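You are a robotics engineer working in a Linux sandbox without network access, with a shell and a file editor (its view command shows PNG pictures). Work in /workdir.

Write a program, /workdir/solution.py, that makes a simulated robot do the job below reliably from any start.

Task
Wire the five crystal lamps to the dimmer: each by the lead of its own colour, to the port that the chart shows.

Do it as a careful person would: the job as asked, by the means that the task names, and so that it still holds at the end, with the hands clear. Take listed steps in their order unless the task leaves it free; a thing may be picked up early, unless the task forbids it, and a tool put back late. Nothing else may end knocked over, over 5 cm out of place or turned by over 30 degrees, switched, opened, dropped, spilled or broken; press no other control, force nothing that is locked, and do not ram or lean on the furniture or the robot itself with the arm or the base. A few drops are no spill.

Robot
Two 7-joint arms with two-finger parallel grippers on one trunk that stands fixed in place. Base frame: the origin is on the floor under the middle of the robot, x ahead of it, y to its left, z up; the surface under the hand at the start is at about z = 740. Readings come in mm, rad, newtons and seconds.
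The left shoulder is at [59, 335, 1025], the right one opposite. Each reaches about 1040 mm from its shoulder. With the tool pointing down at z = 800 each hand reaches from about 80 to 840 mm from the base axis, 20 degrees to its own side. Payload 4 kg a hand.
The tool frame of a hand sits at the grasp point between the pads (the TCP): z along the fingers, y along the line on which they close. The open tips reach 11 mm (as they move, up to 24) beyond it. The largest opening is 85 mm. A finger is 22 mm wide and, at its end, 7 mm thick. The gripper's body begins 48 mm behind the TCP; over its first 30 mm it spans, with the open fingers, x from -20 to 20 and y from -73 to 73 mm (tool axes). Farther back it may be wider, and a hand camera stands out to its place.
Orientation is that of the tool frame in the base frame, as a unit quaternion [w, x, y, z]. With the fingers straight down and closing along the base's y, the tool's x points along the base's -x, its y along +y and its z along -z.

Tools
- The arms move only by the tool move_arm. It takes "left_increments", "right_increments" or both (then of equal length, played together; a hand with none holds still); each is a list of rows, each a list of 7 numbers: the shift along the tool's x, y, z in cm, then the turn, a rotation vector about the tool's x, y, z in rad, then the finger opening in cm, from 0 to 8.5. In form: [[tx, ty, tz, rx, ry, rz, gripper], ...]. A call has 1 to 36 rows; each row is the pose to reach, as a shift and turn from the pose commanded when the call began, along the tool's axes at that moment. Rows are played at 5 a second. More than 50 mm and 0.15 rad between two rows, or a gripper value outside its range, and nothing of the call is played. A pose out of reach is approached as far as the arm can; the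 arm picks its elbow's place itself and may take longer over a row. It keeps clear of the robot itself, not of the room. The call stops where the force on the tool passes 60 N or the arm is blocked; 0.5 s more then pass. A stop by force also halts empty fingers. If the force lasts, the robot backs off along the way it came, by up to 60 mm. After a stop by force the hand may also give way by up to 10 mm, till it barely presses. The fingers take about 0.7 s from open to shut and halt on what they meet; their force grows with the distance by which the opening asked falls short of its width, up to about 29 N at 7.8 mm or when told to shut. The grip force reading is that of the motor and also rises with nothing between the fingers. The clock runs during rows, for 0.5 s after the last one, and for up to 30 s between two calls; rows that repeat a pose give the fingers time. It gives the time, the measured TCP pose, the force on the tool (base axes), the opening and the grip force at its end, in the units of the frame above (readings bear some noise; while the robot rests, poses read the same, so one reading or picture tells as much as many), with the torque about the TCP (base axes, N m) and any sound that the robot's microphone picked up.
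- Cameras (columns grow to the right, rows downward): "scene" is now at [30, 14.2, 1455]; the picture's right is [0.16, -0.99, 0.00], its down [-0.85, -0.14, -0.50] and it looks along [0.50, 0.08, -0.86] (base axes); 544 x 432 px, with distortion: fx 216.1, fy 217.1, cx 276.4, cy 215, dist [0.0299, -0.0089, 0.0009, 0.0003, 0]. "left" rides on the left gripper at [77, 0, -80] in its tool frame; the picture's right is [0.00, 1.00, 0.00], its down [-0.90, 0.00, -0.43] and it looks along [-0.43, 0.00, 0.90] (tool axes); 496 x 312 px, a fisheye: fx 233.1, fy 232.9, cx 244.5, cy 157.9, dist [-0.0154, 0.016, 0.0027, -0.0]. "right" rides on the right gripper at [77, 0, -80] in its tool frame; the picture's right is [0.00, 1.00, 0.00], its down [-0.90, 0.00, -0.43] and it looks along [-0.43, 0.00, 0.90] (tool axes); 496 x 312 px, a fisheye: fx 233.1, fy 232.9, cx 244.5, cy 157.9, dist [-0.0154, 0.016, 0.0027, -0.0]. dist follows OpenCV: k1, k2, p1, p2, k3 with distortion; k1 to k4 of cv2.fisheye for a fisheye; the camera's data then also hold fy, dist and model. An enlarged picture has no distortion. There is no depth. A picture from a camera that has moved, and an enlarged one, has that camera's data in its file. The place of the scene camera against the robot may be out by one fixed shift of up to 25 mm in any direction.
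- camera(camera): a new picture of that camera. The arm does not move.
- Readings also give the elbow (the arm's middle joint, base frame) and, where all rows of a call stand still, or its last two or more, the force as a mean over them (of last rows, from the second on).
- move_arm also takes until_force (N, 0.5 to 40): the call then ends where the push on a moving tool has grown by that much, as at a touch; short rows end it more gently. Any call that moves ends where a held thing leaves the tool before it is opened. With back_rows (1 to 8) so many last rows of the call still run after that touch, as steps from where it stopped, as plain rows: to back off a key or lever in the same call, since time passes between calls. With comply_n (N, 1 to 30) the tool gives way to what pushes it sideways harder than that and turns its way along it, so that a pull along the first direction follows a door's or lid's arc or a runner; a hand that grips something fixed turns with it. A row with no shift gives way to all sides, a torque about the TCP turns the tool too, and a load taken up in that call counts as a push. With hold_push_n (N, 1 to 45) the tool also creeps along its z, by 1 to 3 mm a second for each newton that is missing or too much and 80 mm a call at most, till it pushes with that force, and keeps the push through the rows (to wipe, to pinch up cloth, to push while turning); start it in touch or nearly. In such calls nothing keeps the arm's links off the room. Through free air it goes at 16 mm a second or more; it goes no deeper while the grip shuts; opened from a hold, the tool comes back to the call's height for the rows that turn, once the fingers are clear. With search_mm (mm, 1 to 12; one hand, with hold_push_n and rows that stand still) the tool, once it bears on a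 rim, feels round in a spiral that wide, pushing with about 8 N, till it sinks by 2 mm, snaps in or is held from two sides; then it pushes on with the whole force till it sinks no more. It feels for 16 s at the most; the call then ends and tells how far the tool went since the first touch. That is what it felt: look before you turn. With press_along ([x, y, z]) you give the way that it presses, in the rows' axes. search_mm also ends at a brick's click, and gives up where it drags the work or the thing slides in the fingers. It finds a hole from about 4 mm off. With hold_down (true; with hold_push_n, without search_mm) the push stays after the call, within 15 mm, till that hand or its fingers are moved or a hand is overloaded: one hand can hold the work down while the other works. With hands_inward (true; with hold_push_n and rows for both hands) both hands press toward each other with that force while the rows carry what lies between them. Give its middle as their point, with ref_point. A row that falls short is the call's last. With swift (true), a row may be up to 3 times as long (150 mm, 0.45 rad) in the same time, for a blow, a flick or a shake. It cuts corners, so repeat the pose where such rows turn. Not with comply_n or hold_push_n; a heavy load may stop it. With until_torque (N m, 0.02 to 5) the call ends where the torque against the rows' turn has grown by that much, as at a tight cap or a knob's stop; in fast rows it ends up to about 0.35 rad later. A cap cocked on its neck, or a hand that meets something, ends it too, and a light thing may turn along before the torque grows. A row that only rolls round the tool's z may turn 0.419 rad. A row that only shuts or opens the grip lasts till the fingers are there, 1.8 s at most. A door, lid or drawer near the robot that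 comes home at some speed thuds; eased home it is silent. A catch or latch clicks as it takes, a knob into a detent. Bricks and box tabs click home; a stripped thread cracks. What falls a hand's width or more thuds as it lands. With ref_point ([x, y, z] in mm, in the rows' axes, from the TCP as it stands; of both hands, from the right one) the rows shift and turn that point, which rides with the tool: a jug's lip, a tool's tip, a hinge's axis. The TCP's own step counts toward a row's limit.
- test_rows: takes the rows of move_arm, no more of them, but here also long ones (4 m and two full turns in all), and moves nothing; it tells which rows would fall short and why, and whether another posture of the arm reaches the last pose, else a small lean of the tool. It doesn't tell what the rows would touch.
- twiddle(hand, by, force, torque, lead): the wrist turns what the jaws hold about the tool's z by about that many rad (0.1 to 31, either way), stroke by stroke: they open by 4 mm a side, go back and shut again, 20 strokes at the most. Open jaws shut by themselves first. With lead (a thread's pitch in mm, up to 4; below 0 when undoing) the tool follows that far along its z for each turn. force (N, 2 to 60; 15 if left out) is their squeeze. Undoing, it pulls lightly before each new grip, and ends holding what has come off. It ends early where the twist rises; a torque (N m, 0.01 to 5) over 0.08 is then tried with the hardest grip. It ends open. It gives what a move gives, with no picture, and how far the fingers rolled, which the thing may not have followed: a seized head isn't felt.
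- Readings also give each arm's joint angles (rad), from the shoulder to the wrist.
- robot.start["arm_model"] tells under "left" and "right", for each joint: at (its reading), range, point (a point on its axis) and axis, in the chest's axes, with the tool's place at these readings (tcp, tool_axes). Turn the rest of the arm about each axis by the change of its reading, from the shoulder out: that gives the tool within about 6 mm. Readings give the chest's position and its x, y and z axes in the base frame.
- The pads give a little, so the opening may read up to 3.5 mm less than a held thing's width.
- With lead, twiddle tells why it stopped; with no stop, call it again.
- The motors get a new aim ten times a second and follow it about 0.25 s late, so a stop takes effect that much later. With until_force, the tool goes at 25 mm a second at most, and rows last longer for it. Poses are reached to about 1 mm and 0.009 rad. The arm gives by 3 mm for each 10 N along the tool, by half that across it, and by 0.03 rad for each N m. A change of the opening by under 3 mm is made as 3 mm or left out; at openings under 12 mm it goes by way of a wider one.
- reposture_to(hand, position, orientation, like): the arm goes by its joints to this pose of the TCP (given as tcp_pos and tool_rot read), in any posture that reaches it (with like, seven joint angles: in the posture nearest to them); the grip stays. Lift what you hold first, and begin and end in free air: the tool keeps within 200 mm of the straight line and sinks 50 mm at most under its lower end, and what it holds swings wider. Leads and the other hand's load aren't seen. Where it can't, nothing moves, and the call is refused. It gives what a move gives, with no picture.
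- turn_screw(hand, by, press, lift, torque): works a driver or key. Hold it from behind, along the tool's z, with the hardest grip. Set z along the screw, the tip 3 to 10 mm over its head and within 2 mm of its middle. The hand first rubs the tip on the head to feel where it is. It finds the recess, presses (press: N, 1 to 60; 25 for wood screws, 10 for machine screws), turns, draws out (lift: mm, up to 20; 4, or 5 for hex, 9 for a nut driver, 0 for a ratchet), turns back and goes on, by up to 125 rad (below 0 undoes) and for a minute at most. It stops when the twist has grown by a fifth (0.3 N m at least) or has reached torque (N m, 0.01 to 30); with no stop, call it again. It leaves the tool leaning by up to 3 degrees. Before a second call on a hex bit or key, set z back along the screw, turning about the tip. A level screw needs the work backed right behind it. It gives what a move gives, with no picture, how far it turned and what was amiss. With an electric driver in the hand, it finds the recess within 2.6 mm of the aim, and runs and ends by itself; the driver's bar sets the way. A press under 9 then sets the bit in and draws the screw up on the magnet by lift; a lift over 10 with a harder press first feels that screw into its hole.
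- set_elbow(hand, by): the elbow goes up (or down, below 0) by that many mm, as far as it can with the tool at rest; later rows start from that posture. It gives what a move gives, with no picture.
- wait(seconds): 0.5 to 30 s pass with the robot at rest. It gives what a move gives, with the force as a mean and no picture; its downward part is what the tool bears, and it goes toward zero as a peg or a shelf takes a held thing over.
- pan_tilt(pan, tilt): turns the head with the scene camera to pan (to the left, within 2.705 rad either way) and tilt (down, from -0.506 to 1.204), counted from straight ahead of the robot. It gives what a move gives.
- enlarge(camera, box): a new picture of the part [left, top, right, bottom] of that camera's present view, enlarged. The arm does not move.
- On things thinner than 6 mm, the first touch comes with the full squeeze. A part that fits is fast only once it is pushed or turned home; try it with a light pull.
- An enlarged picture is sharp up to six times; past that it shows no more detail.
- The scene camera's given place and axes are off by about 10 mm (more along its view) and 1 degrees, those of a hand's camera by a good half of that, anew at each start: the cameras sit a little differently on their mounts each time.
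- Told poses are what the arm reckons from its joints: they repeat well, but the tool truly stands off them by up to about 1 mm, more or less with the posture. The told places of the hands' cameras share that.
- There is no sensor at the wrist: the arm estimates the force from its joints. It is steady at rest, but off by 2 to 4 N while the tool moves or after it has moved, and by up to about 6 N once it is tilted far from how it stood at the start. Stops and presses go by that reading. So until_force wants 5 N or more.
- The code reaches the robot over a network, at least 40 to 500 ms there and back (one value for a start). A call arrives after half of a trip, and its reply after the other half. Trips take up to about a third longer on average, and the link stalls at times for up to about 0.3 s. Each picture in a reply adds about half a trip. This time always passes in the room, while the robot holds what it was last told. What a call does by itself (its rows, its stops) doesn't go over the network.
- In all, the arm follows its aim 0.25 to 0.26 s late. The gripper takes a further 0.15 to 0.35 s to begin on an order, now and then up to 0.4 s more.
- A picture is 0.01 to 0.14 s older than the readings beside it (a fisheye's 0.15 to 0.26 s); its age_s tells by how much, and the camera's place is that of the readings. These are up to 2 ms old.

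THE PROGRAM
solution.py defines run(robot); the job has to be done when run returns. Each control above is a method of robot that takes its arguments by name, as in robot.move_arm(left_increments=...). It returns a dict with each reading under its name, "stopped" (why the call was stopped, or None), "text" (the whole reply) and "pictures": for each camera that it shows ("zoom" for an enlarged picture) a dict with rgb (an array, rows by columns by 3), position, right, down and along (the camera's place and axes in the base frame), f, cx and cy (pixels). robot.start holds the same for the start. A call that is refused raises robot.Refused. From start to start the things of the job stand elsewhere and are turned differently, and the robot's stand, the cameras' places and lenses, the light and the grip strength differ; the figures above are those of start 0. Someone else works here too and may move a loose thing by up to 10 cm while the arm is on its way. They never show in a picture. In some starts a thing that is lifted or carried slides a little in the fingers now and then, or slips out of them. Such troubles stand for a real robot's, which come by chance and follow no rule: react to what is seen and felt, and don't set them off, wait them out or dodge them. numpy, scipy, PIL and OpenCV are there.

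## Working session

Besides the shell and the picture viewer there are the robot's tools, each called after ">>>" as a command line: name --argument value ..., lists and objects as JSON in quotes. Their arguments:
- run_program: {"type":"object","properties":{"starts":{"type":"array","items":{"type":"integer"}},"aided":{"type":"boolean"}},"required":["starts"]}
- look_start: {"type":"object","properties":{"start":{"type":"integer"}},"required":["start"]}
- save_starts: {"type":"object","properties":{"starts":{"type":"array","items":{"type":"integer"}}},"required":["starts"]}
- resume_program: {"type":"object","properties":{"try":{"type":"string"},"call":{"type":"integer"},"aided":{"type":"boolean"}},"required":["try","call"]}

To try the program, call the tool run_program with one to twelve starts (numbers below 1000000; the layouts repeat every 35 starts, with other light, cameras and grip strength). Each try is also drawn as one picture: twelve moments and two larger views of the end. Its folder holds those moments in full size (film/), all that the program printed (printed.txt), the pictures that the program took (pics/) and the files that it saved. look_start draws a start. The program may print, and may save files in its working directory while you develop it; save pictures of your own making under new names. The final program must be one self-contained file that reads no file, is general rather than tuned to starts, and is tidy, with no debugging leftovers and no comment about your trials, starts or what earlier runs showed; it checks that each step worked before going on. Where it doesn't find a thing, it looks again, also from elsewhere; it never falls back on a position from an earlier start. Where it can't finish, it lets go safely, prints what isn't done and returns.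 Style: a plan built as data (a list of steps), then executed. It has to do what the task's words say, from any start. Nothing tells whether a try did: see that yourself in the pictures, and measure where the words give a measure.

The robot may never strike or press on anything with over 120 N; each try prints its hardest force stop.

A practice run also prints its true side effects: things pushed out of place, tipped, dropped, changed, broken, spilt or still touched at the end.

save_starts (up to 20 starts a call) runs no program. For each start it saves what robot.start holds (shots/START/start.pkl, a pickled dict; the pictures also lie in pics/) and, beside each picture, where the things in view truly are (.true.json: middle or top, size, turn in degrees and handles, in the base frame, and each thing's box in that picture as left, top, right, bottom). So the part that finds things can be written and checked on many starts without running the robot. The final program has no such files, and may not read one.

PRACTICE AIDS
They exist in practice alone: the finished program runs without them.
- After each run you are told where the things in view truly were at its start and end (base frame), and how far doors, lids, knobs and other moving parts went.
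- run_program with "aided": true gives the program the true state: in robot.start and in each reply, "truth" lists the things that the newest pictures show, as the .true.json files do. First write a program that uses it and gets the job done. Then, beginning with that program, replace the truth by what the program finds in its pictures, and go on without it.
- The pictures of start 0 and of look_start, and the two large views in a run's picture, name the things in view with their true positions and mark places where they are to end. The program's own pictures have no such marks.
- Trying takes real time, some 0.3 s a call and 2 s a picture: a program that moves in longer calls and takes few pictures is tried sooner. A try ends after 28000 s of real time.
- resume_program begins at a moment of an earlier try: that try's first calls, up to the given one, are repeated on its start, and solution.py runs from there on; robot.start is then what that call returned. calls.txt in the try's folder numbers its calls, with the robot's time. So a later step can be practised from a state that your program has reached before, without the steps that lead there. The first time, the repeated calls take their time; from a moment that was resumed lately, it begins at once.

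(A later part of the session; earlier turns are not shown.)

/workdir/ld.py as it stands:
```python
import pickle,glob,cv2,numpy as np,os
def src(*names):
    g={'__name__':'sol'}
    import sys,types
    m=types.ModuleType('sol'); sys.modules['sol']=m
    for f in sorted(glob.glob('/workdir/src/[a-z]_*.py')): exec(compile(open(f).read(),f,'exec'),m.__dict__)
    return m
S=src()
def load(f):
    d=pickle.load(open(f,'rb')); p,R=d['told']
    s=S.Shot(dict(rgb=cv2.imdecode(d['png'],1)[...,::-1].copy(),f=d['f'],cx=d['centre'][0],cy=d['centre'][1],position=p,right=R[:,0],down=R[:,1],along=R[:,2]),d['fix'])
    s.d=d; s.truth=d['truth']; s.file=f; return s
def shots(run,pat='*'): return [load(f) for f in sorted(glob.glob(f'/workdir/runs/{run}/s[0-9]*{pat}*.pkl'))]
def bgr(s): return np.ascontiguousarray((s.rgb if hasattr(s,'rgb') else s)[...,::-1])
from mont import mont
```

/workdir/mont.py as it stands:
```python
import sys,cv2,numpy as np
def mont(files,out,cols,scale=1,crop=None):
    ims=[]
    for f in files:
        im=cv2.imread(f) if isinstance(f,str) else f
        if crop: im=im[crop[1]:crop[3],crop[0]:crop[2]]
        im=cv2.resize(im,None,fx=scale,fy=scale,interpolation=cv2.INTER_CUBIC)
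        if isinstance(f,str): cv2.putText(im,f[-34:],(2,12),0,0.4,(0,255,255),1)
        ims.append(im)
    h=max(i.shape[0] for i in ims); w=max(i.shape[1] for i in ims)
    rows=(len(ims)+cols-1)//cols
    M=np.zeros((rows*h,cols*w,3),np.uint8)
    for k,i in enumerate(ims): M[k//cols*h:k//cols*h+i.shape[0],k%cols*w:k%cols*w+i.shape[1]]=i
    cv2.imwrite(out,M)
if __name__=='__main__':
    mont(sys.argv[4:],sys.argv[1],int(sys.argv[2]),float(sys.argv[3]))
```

```bash
cd /workdir; for k in 0 1 2 3 4 5 6 7; do echo "== $k"; grep -E "cal |RESULT|TROUBLE|MOVED|HEARD|lay_down|short" runs/028_start$k/log.txt | cut -c1-130 | sed 's/the //g; s/ lead in//; s/ does not sit cleanly in fingers/ unclean/' | grep -v "cal " ; done
```

```text
== 0
c74 s32 t93   RESULT green port 5 left True mouth -6.1 depth 1.00 aim 8.9
c102 s39 t138   RESULT green its lamp right True mouth -4.0 depth 1.6 aim 7.0
c131 s46 t178   RESULT purple its lamp right True mouth -3.4 depth 1.7 aim 7.6
c158 s53 t218   RESULT purple port 1 left True mouth -5.7 depth 0.87 aim 5.3
c185 s60 t259   RESULT orange port 2 left True mouth -4.7 depth 0.06 aim 4.3
c215 s67 t303   RESULT orange its lamp left True mouth -6.3 depth 1.8 aim 10.7
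c243 s74 t346   RESULT white port 4 right True mouth -4.3 depth 0.90 aim 6.7
c274 s81 t408   RESULT white its lamp left True mouth -4.8 depth 3.7 aim 12.2
c301 s88 t453   RESULT blue port 3 left True mouth -7.8 depth -1.8 aim 5.2
c308 s91 t460 MOVED dimmer (606.4,38.3,770.0|-8.0) (630.2,38.0,770.0|-10.9)
c353 s100 t535   RESULT blue its lamp left False mouth -4.7 depth 13.0 aim 22.3
c357 s100 t562 TROUBLE blue its lamp did not go home
c387 s107 t618   RESULT blue its lamp right True mouth -4.3 depth 6.3 aim 14.7
== 1
c74 s31 t102   RESULT green port 5 right True mouth -6.2 depth 4.1 aim 12.8
c103 s38 t159   RESULT green its lamp right True mouth -5.8 depth 2.2 aim 9.2
c146 s49 t233   RESULT purple port 1 left True mouth -4.7 depth 1.2 aim 6.3
c173 s56 t283   RESULT purple its lamp right True mouth -6.5 depth -0.06 aim 4.5
c200 s63 t329   RESULT orange port 2 left True mouth -5.7 depth 0.78 aim 5.3
c228 s70 t377   RESULT orange its lamp left True mouth -5.0 depth 1.1 aim 6.0
c256 s77 t423   RESULT white port 4 right True mouth -5.5 depth 1.2 aim 7.5
c265 s81 t435 TROUBLE there is no room for fingers
c271 s85 t442 TROUBLE there is no room for fingers
c277 s89 t450 TROUBLE there is no room for fingers
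c283 s93 t458 TROUBLE there is no room for fingers
c309 s100 t505   RESULT blue port 3 left True mouth -6.1 depth 1.2 aim 8.9
c316 s103 t512 MOVED dimmer (713.3,33.0,770.0|-9.2) (734.6,33.0,770.0|-5.0)
c360 s112 t606   RESULT blue its lamp right False mouth -6.1 depth 14.3 aim 20.9
c364 s112 t634 TROUBLE blue its lamp did not go home
c392 s119 t695   RESULT blue its lamp right True mouth -9.1 depth 6.3 aim 11.9
== 2
c73 s32 t121   RESULT green port 5 left True mouth -8.9 depth 0.047 aim 8.1
c101 s39 t187   RESULT green its lamp right True mouth -7.7 depth -0.49 aim 7.3
c151 s51 t268   RESULT purple its lamp right True mouth -4.7 depth 6.9 aim 18.3
c213 s68 t382   RESULT purple port 1 left True mouth -7.6 depth 2.7 aim 11.4
c240 s75 t429   RESULT orange port 2 left True mouth -7.2 depth 0.92 aim 5.8
c304 s91 t558   RESULT orange its lamp left True mouth -3.4 depth 5.8 aim 15.6
c333 s98 t613   RESULT white port 4 left True mouth -8.0 depth 0.85 aim 9.0
c360 s105 t676   RESULT white its lamp left True mouth -5.9 depth 0.54 aim 5.1
c373 s109 t698 TROUBLE blue plug was not gripped cleanly
c416 s120 t783   RESULT blue port 3 left True mouth -7.4 depth 1.2 aim 11.6
c423 s123 t791 MOVED dimmer (671.4,83.4,770.0|13.3) (691.8,85.4,770.0|19.7)
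c460 s132 t885   RESULT blue its lamp right True mouth -6.2 depth 0.039 aim 6.8
== 3
c72 s32 t116   RESULT green port 5 right True mouth -5.6 depth -0.25 aim 5.4
c133 s49 t226   RESULT green its lamp right True mouth -7.7 depth 0.49 aim 9.3
c162 s56 t273   RESULT purple port 1 left True mouth -6.4 depth 1.3 aim 8.6
c191 s63 t323   RESULT purple its lamp right True mouth -6.1 depth 0.37 aim 8.9
c205 s68 t344 TROUBLE orange plug unclean
c219 s73 t376    HEARD heard: thud
c232 s75 t396   RESULT orange its lamp left True mouth -6.0 depth 0.81 aim 9.0
c260 s82 t444   RESULT orange port 2 left True mouth -5.5 depth 1.0 aim 7.5
c288 s89 t496   RESULT white port 4 right True mouth -4.8 depth 0.19 aim 6.2
c318 s96 t563   RESULT white its lamp right True mouth -5.0 depth 2.5 aim 10.0
c345 s103 t619   RESULT blue port 3 right True mouth -7.4 depth 0.73 aim 5.6
c352 s106 t627 MOVED dimmer (602.6,-72.4,770.0|15.5) (623.0,-74.3,770.0|15.0)
c358 s107 t641    HEARD heard: pop
c373 s111 t669 TROUBLE blue plug was not gripped cleanly
c384 s115 t689 TROUBLE blue plug was not gripped cleanly
c395 s119 t707 TROUBLE blue plug was not gripped cleanly
c420 s126 t764   RESULT blue its lamp right True mouth -6.0 depth 0.53 aim 5.0
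== 4
c75 s32 t106   RESULT green port 5 right True mouth -7.6 depth 1.5 aim 11.4
c105 s39 t165   RESULT green its lamp right True mouth -6.3 depth 1.9 aim 10.7
c131 s46 t206   RESULT purple its lamp right True mouth -7.2 depth -1.3 aim 3.8
c156 s53 t248   RESULT purple port 1 left True mouth -5.5 depth -0.43 aim 1.5
c178 s60 t290 TROUBLE socket for orange its lamp is not where it was seen
c205 s67 t333   RESULT orange port 2 left True mouth -6.2 depth 1.3 aim 8.8
c227 s74 t375 TROUBLE socket for orange its lamp is not where it was seen
c316 s101 t514   RESULT white port 4 right True mouth -7.9 depth -0.20 aim 5.1
c348 s108 t582   RESULT white its lamp right True mouth -7.4 depth 4.5 aim 15.6
c377 s115 t638   RESULT blue port 3 left True mouth -7.3 depth 0.54 aim 9.7
c384 s118 t646 MOVED dimmer (606.0,-21.2,770.0|-10.2) (628.0,-23.8,770.0|-10.8)
c422 s127 t731   RESULT blue its lamp right True mouth -6.2 depth 1.5 aim 8.8
== 5
c74 s32 t94   RESULT green port 5 right True mouth -6.5 depth 0.86 aim 8.5
c119 s44 t163   RESULT green its lamp right True mouth -6.5 depth 0.30 aim 8.5
c146 s51 t200   RESULT purple its lamp right True mouth -4.1 depth 0.53 aim 4.9
c159 s55 t217 TROUBLE purple plug was not gripped cleanly
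c203 s66 t284   RESULT purple port 1 left True mouth -6.1 depth 3.9 aim 12.9
c252 s78 t351   RESULT orange port 2 left False mouth -4.5 depth 13.1 aim 16.5
c256 s78 t357 TROUBLE orange port 2 did not go home
c281 s85 t392   lay_down left hand was stopped: stopped in row 1 (left hand): force on tool changed by as much as was 
c284 s85 t397 TROUBLE pin met nothing
c308 s92 t442   RESULT orange its lamp left True mouth -4.3 depth 0.84 aim 2.7
c321 s96 t459 TROUBLE orange plug was not gripped cleanly
c328 s100 t468 TROUBLE there is no room for fingers
c356 s107 t513   RESULT white port 4 right False mouth -7.1 depth 9.0 aim 13.9
c360 s107 t531 TROUBLE white port 4 did not go home
c390 s114 t577   RESULT white port 4 right False mouth -6.1 depth 9.9 aim 14.9
c394 s114 t596 TROUBLE white port 4 did not go home
c422 s121 t650   RESULT white its lamp left True mouth -4.8 depth 2.9 aim 10.2
c513 s148 t778   RESULT blue port 3 left True mouth -4.7 depth 1.7 aim 4.3
c558 s160 t865   RESULT blue its lamp right True mouth -4.5 depth 1.8 aim 8.5
== 6
c71 s32 t108   RESULT green port 5 right True mouth -4.4 depth 1.00 aim 2.6
c100 s39 t174   RESULT green its lamp right True mouth -5.9 depth 1.7 aim 9.1
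c130 s46 t219   RESULT purple its lamp right True mouth -5.3 depth 2.4 aim 9.7
c172 s57 t296   RESULT purple port 1 left True mouth -4.2 depth 0.12 aim 4.8
c201 s64 t348   RESULT orange its lamp left True mouth -6.4 depth 1.3 aim 8.6
c217 s69 t372   lay_down right hand was stopped: stopped in row 9 (right hand): force on tool changed by as much as wa
c232 s74 t393 TROUBLE orange plug unclean
c244 s79 t410 TROUBLE orange plug unclean
c256 s84 t428 TROUBLE orange plug unclean
c268 s89 t448 TROUBLE orange plug unclean
c282 s94 t474   lay_down right hand was stopped: stopped in row 3 (right hand): force on tool changed by as much as wa
c290 s97 t483 MOVED dimmer (621.2,-22.7,770.0|1.3) (465.2,-46.4,770.0|-30.4)
c310 s101 t528   RESULT white its lamp left True mouth -7.3 depth -0.37 aim 5.7
c317 s104 t535 MOVED? blue (685.7,-312.4,770.0|5.7) None
c333 s109 t561 MOVED dimmer (465.2,-46.4,770.0|-30.4) (435.5,-124.4,770.0|-17.4)
c333 s109 t561 MOVED? blue (685.7,-312.4,770.0|5.7) None
c340 s111 t575 TROUBLE white plug unclean
c345 s114 t579 MOVED dimmer (435.5,-124.4,770.0|-17.4) (459.8,-52.5,770.0|-25.3)
c345 s114 t579 MOVED? blue (685.7,-312.4,770.0|5.7) None
c352 s116 t592 TROUBLE white plug unclean
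c357 s119 t596 MOVED? blue (685.7,-312.4,770.0|5.7) None
c366 s121 t615   lay_down right hand was stopped: stopped in row 14 (right hand): force on tool changed by as much as 
c374 s124 t624 MOVED dimmer (459.8,-52.5,770.0|-25.3) (413.9,-106.9,770.0|-30.7)
c374 s124 t624 MOVED? blue (685.7,-312.4,770.0|5.7) None
c380 s125 t639 TROUBLE white plug was not gripped cleanly
c385 s128 t646 MOVED? blue (685.7,-312.4,770.0|5.7) None
c395 s130 t706   short right [6.3 0.82 -0.50] [-0.70 -1.3 1.8] t tool's z of: [5.76, -1.745] chest position: [0.1, 0.0, 1024.8
c398 s130 t712 TROUBLE right hand was stopped: stopped in row 11 (right hand): force on tool changed by as much as was
c403 s133 t716 MOVED? blue (685.7,-312.4,770.0|5.7) None
c424 s140 t767 TROUBLE socket for blue port 3 is not where it was seen
c429 s143 t772 MOVED? blue (685.7,-312.4,770.0|5.7) None
c441 s145 t828 TROUBLE right hand was stopped: stopped in row 9 (right hand): force on tool changed by as much as was 
c446 s148 t832 MOVED? blue (685.7,-312.4,770.0|5.7) None
c467 s155 t884 TROUBLE socket for blue port 3 is not where it was seen
c472 s158 t888 MOVED? blue (685.7,-312.4,770.0|5.7) None
== 7
c74 s32 t119   RESULT green port 5 right True mouth -5.8 depth 2.0 aim 9.2
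c101 s39 t183   RESULT green its lamp right True mouth -5.6 depth 0.60 aim 5.4
c130 s46 t234   RESULT purple its lamp right True mouth -5.8 depth 0.98 aim 9.2
c143 s50 t257 TROUBLE purple plug was not gripped cleanly
c154 s54 t277 TROUBLE purple plug was not gripped cleanly
c242 s81 t438   RESULT orange port 2 left True mouth -5.0 depth -0.68 aim 2.0
c260 s86 t472 TROUBLE socket for orange its lamp is not where it was seen
c276 s91 t505 TROUBLE socket for orange its lamp is not where it was seen
c367 s118 t668   RESULT white port 4 right True mouth -6.3 depth 0.96 aim 8.7
c380 s122 t689 TROUBLE white plug was not gripped cleanly
c487 s154 t894   RESULT blue port 3 left True mouth -7.4 depth 0.06 aim 9.6
c510 s162 t934 MOVED dimmer (706.2,-26.3,770.0|-2.1) (722.9,-26.7,770.0|11.2)
c532 s166 t997   RESULT blue its lamp right True mouth -7.3 depth 1.5 aim 9.7
c539 s169 t1005 MOVED dimmer (722.9,-26.7,770.0|11.2) (708.0,-27.0,770.0|-1.8)
```

```bash
cd /workdir; for k in 0 1 2 3 4 5 6 7; do grep -E " cal " runs/028_start$k/log.txt | cut -c1-130; done; echo; awk '/^c(31[0-9]|3[2-5][0-9]) /' runs/028_start0/log.txt | grep -v parked | cut -c1-170; echo; awk '/^c(25[7-9]|26[0-5]) /' runs/028_start1/log.txt | grep -v parked | cut -c1-170
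```

```text
c26 s13 t31 cal left 40 0.20 [2.0 5.9 10.3 0.004 -0.007 -0.009] (605.8,38.1,770.0|-7.9)
c45 s22 t54 cal right 40 0.25 [4.0 2.4 5.2 -0.001 -0.006 -0.004] (606.6,38.6,770.0|-8.7)
c26 s13 t33 cal left 40 0.21 [-1.9 -3.6 -6.2 0.004 0.003 -0.001] (711.9,33.2,770.0|-10.0)
c43 s21 t56 cal right 34 0.17 [1.4 1.5 7.1 -0.008 0.007 0.011] (710.4,32.0,770.0|-10.3)
c26 s13 t39 cal left 40 0.08 [3.1 -3.6 6.2 -0.002 0.002 0.007] (669.6,83.4,770.0|13.9)
c45 s22 t70 cal right 40 0.12 [-1.1 4.2 -1.5 -0.003 0.010 0.005] (669.5,84.2,770.0|13.7)
c26 s13 t38 cal left 40 0.14 [0.68 1.6 5.7 -0.002 -0.010 -0.001] (602.4,-72.4,770.0|15.1)
c45 s22 t67 cal right 40 0.09 [7.5 -3.1 -0.38 -0.005 0.013 0.002] (602.8,-72.9,770.0|15.5)
c26 s13 t34 cal left 40 0.08 [2.8 3.3 8.4 0.004 -0.002 -0.011] (605.2,-20.6,770.0|-10.5)
c45 s22 t60 cal right 40 0.10 [-4.9 1.4 14.1 0.004 0.009 0.004] (607.0,-21.3,770.0|-11.2)
c26 s13 t28 cal left 40 0.13 [0.71 -4.6 -5.8 -0.003 0.004 0.007] (653.8,35.2,770.0|-0.3)
c45 s22 t53 cal right 40 0.23 [-2.5 -0.91 14.1 -0.001 0.002 0.005] (653.1,35.4,770.0|-0.5)
c26 s13 t34 cal left 40 0.12 [0.06 -2.1 -5.4 -0.003 -0.001 -0.000] (621.1,-22.8,770.0|1.2)
c45 s22 t63 cal right 40 0.09 [6.3 2.8 5.2 0.005 0.014 -0.004] (619.7,-22.4,770.0|1.3)
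c26 s13 t38 cal left 40 0.11 [-2.4 -0.26 -1.5 -0.004 0.006 -0.007] (705.4,-26.0,770.0|-2.3)
c45 s22 t69 cal right 40 0.14 [-3.5 2.4 5.6 -0.007 0.007 0.005] (706.1,-25.1,770.0|-2.8)

c310 s92 t463 examine blue <l t0.34 y0.0 b-1 a0 r-0.7> head (548.2,418.0,746.8|45.0) fine (541.9,408.2,746.8|46.8) 0.91 [T [-1.5 -0.15 0.20] 0.19 90]
c310 s92 t463   options [[80.5 -1.0] [0.000 2] [0.000 12] [0.000 22] [165.8 38] [162.2 48] [155.5 60] [105.8 72]]
c313 s92 t467   shut <l t0.34 y0.0 b2 a0 r4.5> 13.3 [0.70 2.1 1.0] [-0.11 -0.50 1.8]
c314 s93 t467   hold 13.3 0.000 [T [-1.5 0.35 0.20] 1.2 90]
c316 s93 t470   spot (568.2,338.0,746.8|0.0)
c319 s93 t476 STATE blue
c324 s96 t479 loose blue [[1.5 (572.2,350.0,746.8|30.0)]]
c326 s97 t483 examine blue <l t0.34 y0.0 b-1 a0 r-0.7> head (572.2,350.0,746.8|30.0) fine (566.8,342.0,746.8|31.6) 0.91 [T [-0.67 0.45 0.20] 0.44 90]
c326 s97 t483   options [[0.000 -1.0] [0.000 2] [0.000 12] [0.000 22] [0.000 38] [0.000 48] [0.000 60] [0.000 72]]
c329 s97 t486   shut <l t0.34 y0.0 b-1 a0 r-0.7> 13.6 [-2.0 2.2 -0.20] [0.27 -0.94 1.4]
c330 s98 t486   hold 13.6 0.000 [T [-0.34 0.017 0.20] -0.56 90]
c334 s99 t514   hole the blue lead in its lamp 28.0 [1.3 0.67 0.000] [-4.6 -3.9] [T [[agate lamp [653.0 -258.0 822.0] -4.0]]]
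c336 s100 t519   hold 13.6 0.000 [T [-0.81 1.2 -0.10] -0.10 90]
c336 s100 t519   lined [[1.5 0.09 0.000]] [3.0 1.5 0.40]
c337 s100 t520    to [-13.0 0.000 0.30] [-12.9 -0.16 1.5] [-1.0 1.6 -2.1] 
c338 s100 t521    to [-8.0 0.000 0.30] [-7.8 0.19 2.1] [-0.63 2.0 -1.4] 
c339 s100 t522    to [-6.5 0.000 0.30] [-6.2 -0.30 2.2] [0.17 1.9 -0.20] 
c340 s100 t522    to [-5.0 0.000 0.30] [-5.7 -0.27 2.2] [-2.4 1.7 -0.70] 
c341 s100 t523    to [-3.5 0.000 0.30] [-5.2 -0.44 1.5] [-3.4 2.4 -0.40] 
c342 s100 t524    to [-2.0 0.000 0.30] [-4.7 -0.71 1.1] [-5.4 2.7 -2.0] 
c343 s100 t528    to [2.3 0.000 1.0] [-2.2 -1.6 0.30] [-4.6 1.3 -1.7] 
c344 s100 t528    to [4.3 0.000 0.30] [-2.1 -1.6 0.40] [-7.9 2.9 -1.4] 
c345 s100 t529    to [6.3 0.000 0.30] [-1.7 -1.7 0.50] [-11.5 3.6 0.000] 
c346 s100 t530    to [8.3 0.000 0.30] [-1.0 -1.9 0.40] [-14.8 6.9 -0.90] 
c347 s100 t531    to [10.3 0.000 0.30] [-0.64 -1.9 0.40] [-16.7 8.3 0.50] 
c348 s100 t532    to [12.3 0.000 0.30] [0.49 -2.4 -0.30] [-18.4 6.1 -0.50] 
c349 s100 t532    to [14.3 0.000 0.30] [2.4 -3.4 -0.80] [-20.2 3.3 -0.10] 
c350 s100 t533    to [16.3 0.000 -2.2] [4.2 -3.6 -2.1] [-20.7 3.9 3.2] 
c351 s100 t534    to [18.3 0.000 -2.2] [5.3 -4.2 -2.5] [-21.0 5.8 0.80] 
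c352 s100 t535    to [20.3 0.000 -4.7] [6.3 -4.6 -2.4] [-22.6 5.0 3.8] 
c353 s100 t535    to [22.3 0.000 -4.7] [13.0 -5.1 -3.6] [-13.9 0.76 0.80] 
c353 s100 t535   RESULT the blue lead in its lamp left False mouth -4.7 depth 13.0 aim 22.3
c354 s100 t537    to [-11.0 0.000 0.000] [-10.5 -0.60 2.7] [-0.84 0.54 -0.70] 
c354 s100 t537   spot (520.2,266.0,746.8|22.9)
c357 s100 t562 TROUBLE the blue lead in its lamp did not go home
c357 s100 t562 STATE blue

c257 s77 t424   unloaded [5.7 1.4 -2.8]
c259 s77 t427 STATE white
c263 s80 t430 loose white [[1.1 (672.6,639.7,746.8|97.5)]]
c265 s81 t435 examine white <l t0.1 y0.0 b-1 a0 r-0.7> head (672.6,639.7,746.8|97.5) fine (621.9,586.8,746.8|-76.2) 0.65 [T [587.3 -73.5 23.2] 67.2 89]
c265 s81 t435   options [[70.2 -1.0] [0.000 2] [0.000 12] [0.000 22]]
c265 s81 t435 TROUBLE there is no room for the fingers
c265 s81 t435 STATE white
```

View /workdir/runs/028_start6/film.png

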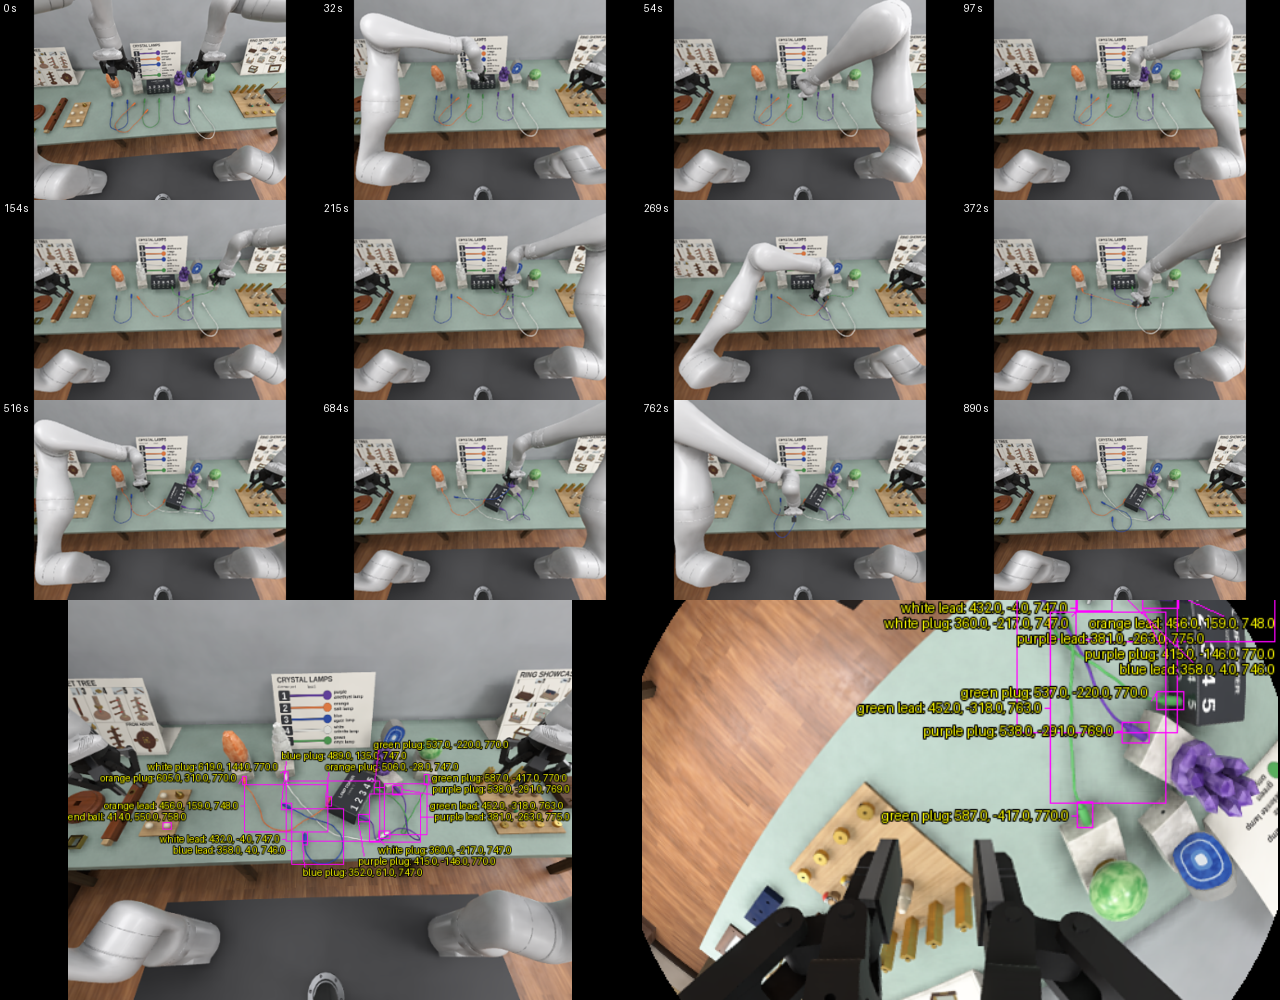

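```bash
cd /workdir; cat > lg.sh <<'E'
#!/bin/bash
# lg.sh run from to
awk -v a=$2 -v b=$3 '{n=substr($1,2)+0; if(n>=a&&n<=b) print}' /workdir/runs/$1/log.txt | grep -v -E "parked|STATE${4:+|$4}" | sed 's/,746.8|/|/g; s/,770.0|/|/g; s/0\.000/0/g; s/the //g' | cut -c1-${W:-165}
E
chmod +x lg.sh; ./lg.sh 028_start6 204 290; cat > sv.py <<'E'
import sys
from ld import *
# sv.py run cols scale n1 n2 ...
run=sys.argv[1]; ims=[]
for n in sys.argv[4:]:
    r=run
    if ':' in n: r,n=n.split(':')
    f=glob.glob(f'/workdir/runs/{r}/s{int(n):03d}_*.pkl')[0]
    im=bgr(load(f)).copy(); cv2.putText(im,r[-7:]+' '+os.path.basename(f)[:-4],(2,12),0,0.45,(0,255,255),1); ims.append(im)
mont(ims,'/workdir/v/a.png',int(sys.argv[2]),float(sys.argv[3]))
E
python3 sv.py 028_start6 3 0.8 65 68 69 73 74 90 93 94 95
```

```text
c208 s67 t355 loose orange [[1.5 (473.2,-150.7|-97.5)]]
c210 s68 t361 examine orange <r t0.1 y0.0 b-1 a0 r-0.7> head (473.2,-150.7|-97.5) fine (472.8,-146.5|-98.0) 0.93 [T [-0.69 1.1 1.2] -2.0 87]
c210 s68 t361   options [[63.5 -1.0] [1.0 2] [40.0 12] [40.0 22] [88.8 38] [19.5 48] [108.8 60] [195.8 72]]
c213 s68 t366   shut <r t0.1 y0.0 b2 a0 r4.5> 13.2 [0.30 -5.1 7.8] [0.61 1.2 1.6]
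c214 s69 t366   hold 13.2 0 [T [-0.83 0.90 0.20] -0.040 90]
c216 s69 t369   spot (415.2,-166.7|0.0)
c217 s69 t372   lay_down right hand was stopped: stopped in row 9 (right hand): force on tool changed by as much as was asked; commanded pose now lies on row's line,
c225 s72 t380 loose orange [[1.5 (441.2,-148.7|-82.5)]]
c227 s73 t386 examine orange <r t0.1 y0.0 b-1 a0 r-0.7> head (441.2,-148.7|-82.5) fine (439.4,-144.2|-76.9) 0.94 [T [0.15 1.6 2.2] -2.1 82]
c227 s73 t386   options [[0 -1.0] [0 2] [0 12] [46.0 22] [491.8 38] [507.0 48] [283.8 60]]
c230 s73 t391   shut <r t0.1 y0.0 b-1 a0 r-0.7> 13.5 [1.1 -1.0 5.4] [1.3 -0.62 1.1]
c231 s74 t391   hold 13.5 0.29 [T [-0.30 0.30 2.2] -2.1 83]
c232 s74 t393 TROUBLE orange plug does not sit cleanly in fingers
c237 s77 t397 loose orange [[1.5 (439.2,-148.7|-82.5)]]
c239 s78 t403 examine orange <r t0.1 y0.0 b-1 a0 r-0.7> head (439.2,-148.7|-82.5) fine (438.4,-143.1|-76.6) 0.93 [T [0.31 1.6 2.2] -1.4 82]
c239 s78 t403   options [[0 -1.0] [0 2] [0 12] [50.0 22] [465.0 38] [474.5 48] [224.8 60]]
c242 s78 t408   shut <r t0.1 y0.0 b-1 a0 r-0.7> 13.2 [-2.4 -1.8 4.2] [0.99 -0.76 1.2]
c243 s79 t408   hold 13.2 0.34 [T [-0.16 0.41 2.2] -2.4 82]
c244 s79 t410 TROUBLE orange plug does not sit cleanly in fingers
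c249 s82 t414 loose orange [[1.5 (437.2,-146.7|-82.5)]]
c251 s83 t420 examine orange <r t0.1 y0.0 b-1 a0 r-0.7> head (437.2,-146.7|-82.5) fine (437.5,-143.0|-76.8) 0.93 [T [0.29 1.4 2.2] -2.2 82]
c251 s83 t420   options [[0 -1.0] [0 2] [0 12] [63.0 22] [453.2 38] [454.5 48] [177.2 60]]
c254 s83 t426   shut <r t0.1 y0.0 b2 a0 r4.5> 13.5 [-1.6 -2.3 1.0] [1.3 -0.99 0.12]
c255 s84 t426   hold 13.5 0.31 [T [-0.17 0.48 2.2] -1.2 83]
c256 s84 t428 TROUBLE orange plug does not sit cleanly in fingers
c261 s87 t434 loose orange [[1.5 (437.2,-146.7|-82.5)]]
c263 s88 t440 examine orange <r t0.1 y0.0 b-1 a0 r-0.7> head (437.2,-146.7|-82.5) fine (436.7,-140.7|-78.3) 0.94 [T [-0.38 1.4 2.2] -1.7 83]
c263 s88 t440   options [[0 -1.0] [0 2] [0 12] [159.0 22] [433.0 48] [89.0 60]]
c266 s88 t446   shut <r t0.1 y0.0 b-1 a0 r-0.7> 13.2 [-1.0 -0.70 4.2] [1.6 -1.9 1.0]
c267 s89 t446   hold 13.2 0.33 [T [-0.99 0.39 1.2] -0.75 83]
c268 s89 t448 TROUBLE orange plug does not sit cleanly in fingers
c273 s92 t453 loose white [[1.5 (465.2,-322.7|-15.0)] [1.0 (457.2,-104.7|0.0)]]
c275 s93 t459 examine white <r t0.1 y0.0 b-1 a0 r-0.7> head (457.2,-104.7|0.0) fine (457.6,-100.5|5.5) 0.88 [T [0.33 -0.51 0.20] -0.46 90]
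c275 s93 t459   options [[232.8 -1.0] [3.0 2] [89.0 12] [415.0 22] [164.5 48] [3.8 60] [0 72]]
c278 s93 t466   shut <r t0.1 y0.0 b2 a0 r4.5> 13.2 [1.0 -1.5 4.4] [-0.20 -2.2 0.020]
c279 s94 t466   hold 13.2 0.09 [T [1.1 -0.43 0.20] -0.46 90]
c281 s94 t469   spot (391.2,-22.7|0.0)
c282 s94 t474   lay_down right hand was stopped: stopped in row 3 (right hand): force on tool changed by as much as was asked; commanded pose now lies on row's line,
c290 s97 t483 MOVED dimmer (621.2,-22.7|1.3) (465.2,-46.4|-30.4)
c290 s97 t483 loose white [[1.5 (407.2,-40.4|15.0)] [1.4 (455.2,-330.4|-37.5)]]
```

View /workdir/v/a.png

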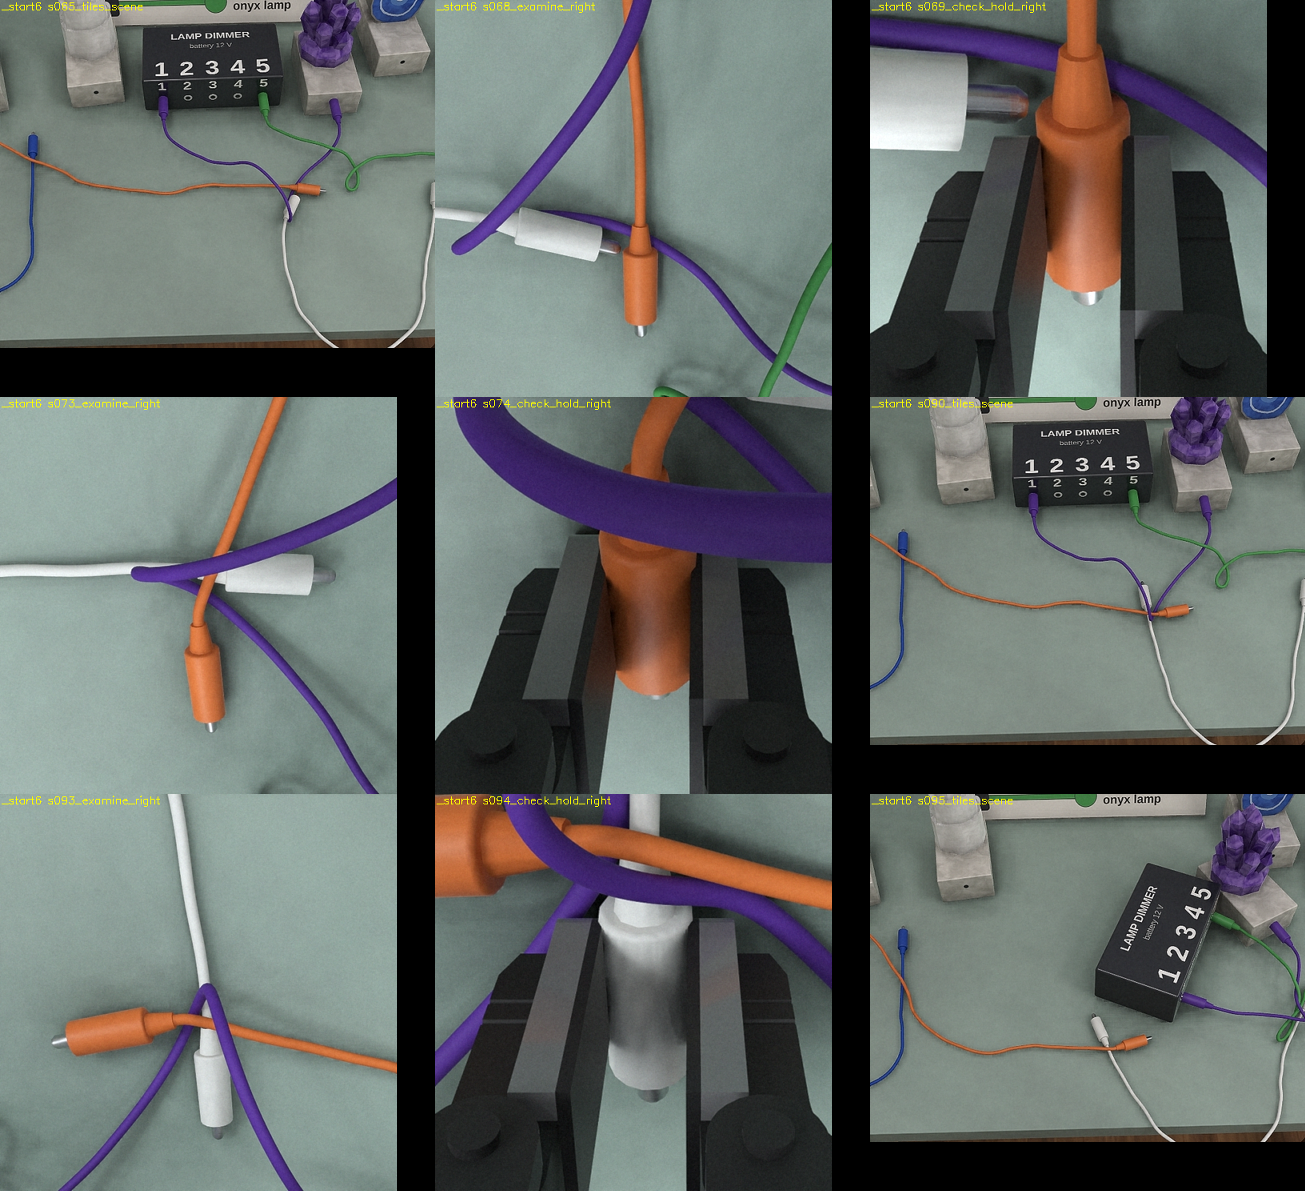

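```bash
cd /workdir; grep -E "survey|head \[" runs/028_start4/log.txt runs/028_start7/log.txt | cut -c1-330; ./lg.sh 028_start4 163 178; ./lg.sh 028_start5 232 281 ; python3 sv.py 028_start4 4 0.65 58 59 60 028_start7:85 028_start1:78 028_start1:79 028_start1:80 028_start1:81 028_start5:76 028_start5:78 028_start5:79 028_start5:107
```

```text
runs/028_start4/log.txt:c7 s3 t6 survey (592.4,-37.4,770.0|-11.7) purple:(605.4,-208.4,770.0|-2.3) orange:(636.4,269.6,770.0|30.9) blue:(591.4,-312.4,770.0|-3.4) white:(607.4,158.6,770.0|4.6) green:(611.4,-421.4,770.0|-1.1)
runs/028_start4/log.txt:c49 s25 t64 head [-9.1 -7.1 7.4 0.005 -0.007 -0.006] purple:(622.0,-193.3,770.0|-2.3) orange:(649.0,286.7,770.0|32.1) blue:(608.0,-296.3,770.0|-3.4) white:(621.0,174.7,770.0|4.6) green:(629.0,-405.3,770.0|0.0)
runs/028_start7/log.txt:c7 s3 t6 survey (684.0,-27.0,770.0|-1.8) purple:(702.0,-198.0,770.0|0.0) orange:(803.0,281.0,770.0|26.4) blue:(708.0,-298.0,770.0|-9.2) white:(669.0,181.0,770.0|4.6) green:(687.0,-423.0,770.0|-17.2)
runs/028_start7/log.txt:c49 s25 t74 head [-1.5 -10.1 11.4 0.008 -0.003 0.009] purple:(722.1,-196.1,770.0|0.0) orange:(832.1,284.9,770.0|26.4) blue:(727.1,-295.1,770.0|-10.3) white:(694.1,184.9,770.0|3.4) green:(704.1,-419.1,770.0|-17.2)
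c163 s56 t254 loose orange [[1.5 (545.7,183.2|-22.5)] [1.5 (507.7,77.2|-22.5)]]
c165 s57 t260 examine orange <l t0.1 y0.0 b-1 a0 r-0.7> head (545.7,183.2|-22.5) fine (541.9,195.1|-21.2) 0.94 [T [0.11 -0.014 0.20] 0.22 89]
c165 s57 t260   options [[0 -1.0] [0 2] [0 12] [0 22] [0 38] [0 48] [78.0 60] [153.2 72]]
c168 s57 t265   shut <l t0.1 y0.0 b-1 a0 r-0.7> 13.3 [0.80 -0.70 3.5] [0.50 -1.1 1.0]
c169 s58 t265   hold 13.3 0 [T [0.47 0.16 0.20] -0.78 89]
c175 s60 t278   spot (555.7,135.2|0.0)
c178 s60 t290 TROUBLE socket for orange lead in its lamp is not where it was seen
c232 s76 t323   hold 13.2 0.002 [T [-0.06 -0.16 2.2] 1.5 82]
c236 s77 t331   hole orange lead in port 2 -28.0 [0.80 0.26 0] [-0.45 -1.1] [T [[lamp dimmer [711.0 35.0 774.0] -1.0]]]
c238 s78 t336   hold 13.2 0 [T [-1.7 -0.42 2.3] 2.1 82]
c238 s78 t336   lined [[-0.19 0.09 0]] [1.3 -1.6 0.70]
c239 s78 t337    to [-13.0 0 0.30] [-12.7 0.13 0.70] [1.0 -1.7 0.20] 
c240 s78 t338    to [-8.0 0 0.30] [-7.7 0.43 0.70] [0.91 -0.68 1.8] 
c241 s78 t339    to [-6.5 0 0.30] [-6.8 0.55 0.60] [0.32 -0.99 0] 
c242 s78 t340    to [-5.0 0 0.30] [-5.4 0.48 0.30] [-1.6 -0.23 0.50] 
c243 s78 t340    to [-3.5 0 0.30] [-4.6 0.29 0.40] [-3.1 -0.06 -0.40] 
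c244 s78 t341    to [-2.0 0 0.30] [-4.5 0.19 0.40] [-6.4 1.3 1.3] 
c245 s78 t345    to [2.5 0 1.0] [-1.6 0.55 1.1] [-9.5 1.1 2.5] 
c246 s78 t346    to [4.5 0 0.30] [-1.5 0.55 1.1] [-11.8 1.6 2.8] 
c247 s78 t347    to [6.5 0 0.30] [-0.70 0.67 1.1] [-15.0 3.6 5.5] 
c248 s78 t348    to [8.5 0 0.30] [-0.50 0.67 1.2] [-19.9 4.6 6.7] 
c249 s78 t348    to [10.5 0 0.30] [-0.40 0.68 1.3] [-24.2 5.4 7.9] 
c250 s78 t349    to [12.5 0 0.30] [0.20 0.59 1.00] [-25.7 6.0 8.9] 
c251 s78 t350    to [14.5 0 0.30] [1.5 0.81 1.2] [-26.3 6.7 8.2] 
c252 s78 t351    to [16.5 0 0.30] [13.1 0.95 0.70] [-8.6 2.4 2.7] 
c252 s78 t351   RESULT orange lead in port 2 left False mouth -4.5 depth 13.1 aim 16.5
c253 s78 t352    to [-10.9 0 0] [-10.5 0.88 0.50] [1.5 -0.77 -1.1] 
c253 s78 t352   spot (589.5,47.0|22.9)
c256 s78 t357 TROUBLE orange lead in port 2 did not go home
c261 s81 t362 loose orange [[1.5 (487.5,179.0|82.5)] [1.5 (605.5,59.0|52.5)]]
c263 s82 t369 examine orange <l t0.1 y0.0 b-1 a0 r-0.7> head (605.5,59.0|52.5) fine (602.4,56.6|51.8) 0.93 [T [-0.73 -0.12 2.2] 1.2 81]
c263 s82 t369   options [[0 -1.0] [0 2] [0 12] [0 22] [0 38] [0 48] [0 60] [0 72]]
c266 s82 t373   shut <l t0.1 y0.0 b-1 a0 r-0.7> 13.6 [0.30 0.20 3.1] [1.0 0.33 1.6]
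c267 s83 t373   hold 13.6 0.001 [T [-0.73 -0.44 2.2] 1.2 81]
c271 s84 t380   hole orange lead in port 2 -28.0 [-8.4 -0.99 0] [-1.1 -0.11] [T [[lamp dimmer [712.0 35.0 774.0] 1.0]]]
c273 s85 t385   hold 13.2 0 [T [-1.7 0.10 2.4] 1.1 81]
c273 s85 t385   lined [[-0.99 -0.12 0]] [0.90 -0.90 0.70]
c274 s85 t386    to [-13.0 0 0.30] [-12.6 0.88 0.50] [1.6 -0.90 0.30] 
c275 s85 t387    to [-8.0 0 0.30] [-7.6 1.1 0.60] [0.60 -1.2 0.10] 
c276 s85 t388    to [-6.5 0 0.30] [-6.0 1.1 1.1] [-0.80 -1.0 0.40] 
c277 s85 t388    to [-5.0 0 0.30] [-5.4 0.99 0.90] [-1.8 -1.2 1.2] 
c278 s85 t389    to [-3.5 0 0.30] [-4.3 0.69 0.60] [-3.5 -1.6 1.8] 
c279 s85 t390    to [-2.0 0 0.30] [-3.9 0.69 0.60] [-6.0 -1.0 2.6] 
c280 s85 t391    to [-0.50 0 0.30] [-2.5 1.1 1.4] [-7.0 -0.11 3.6] 
c280 s85 t391   spot (581.8,142.1|0.0)
c281 s85 t392   lay_down left hand was stopped: stopped in row 1 (left hand): force on tool changed by as much as was asked; commanded pose now lies on row's line, a
```

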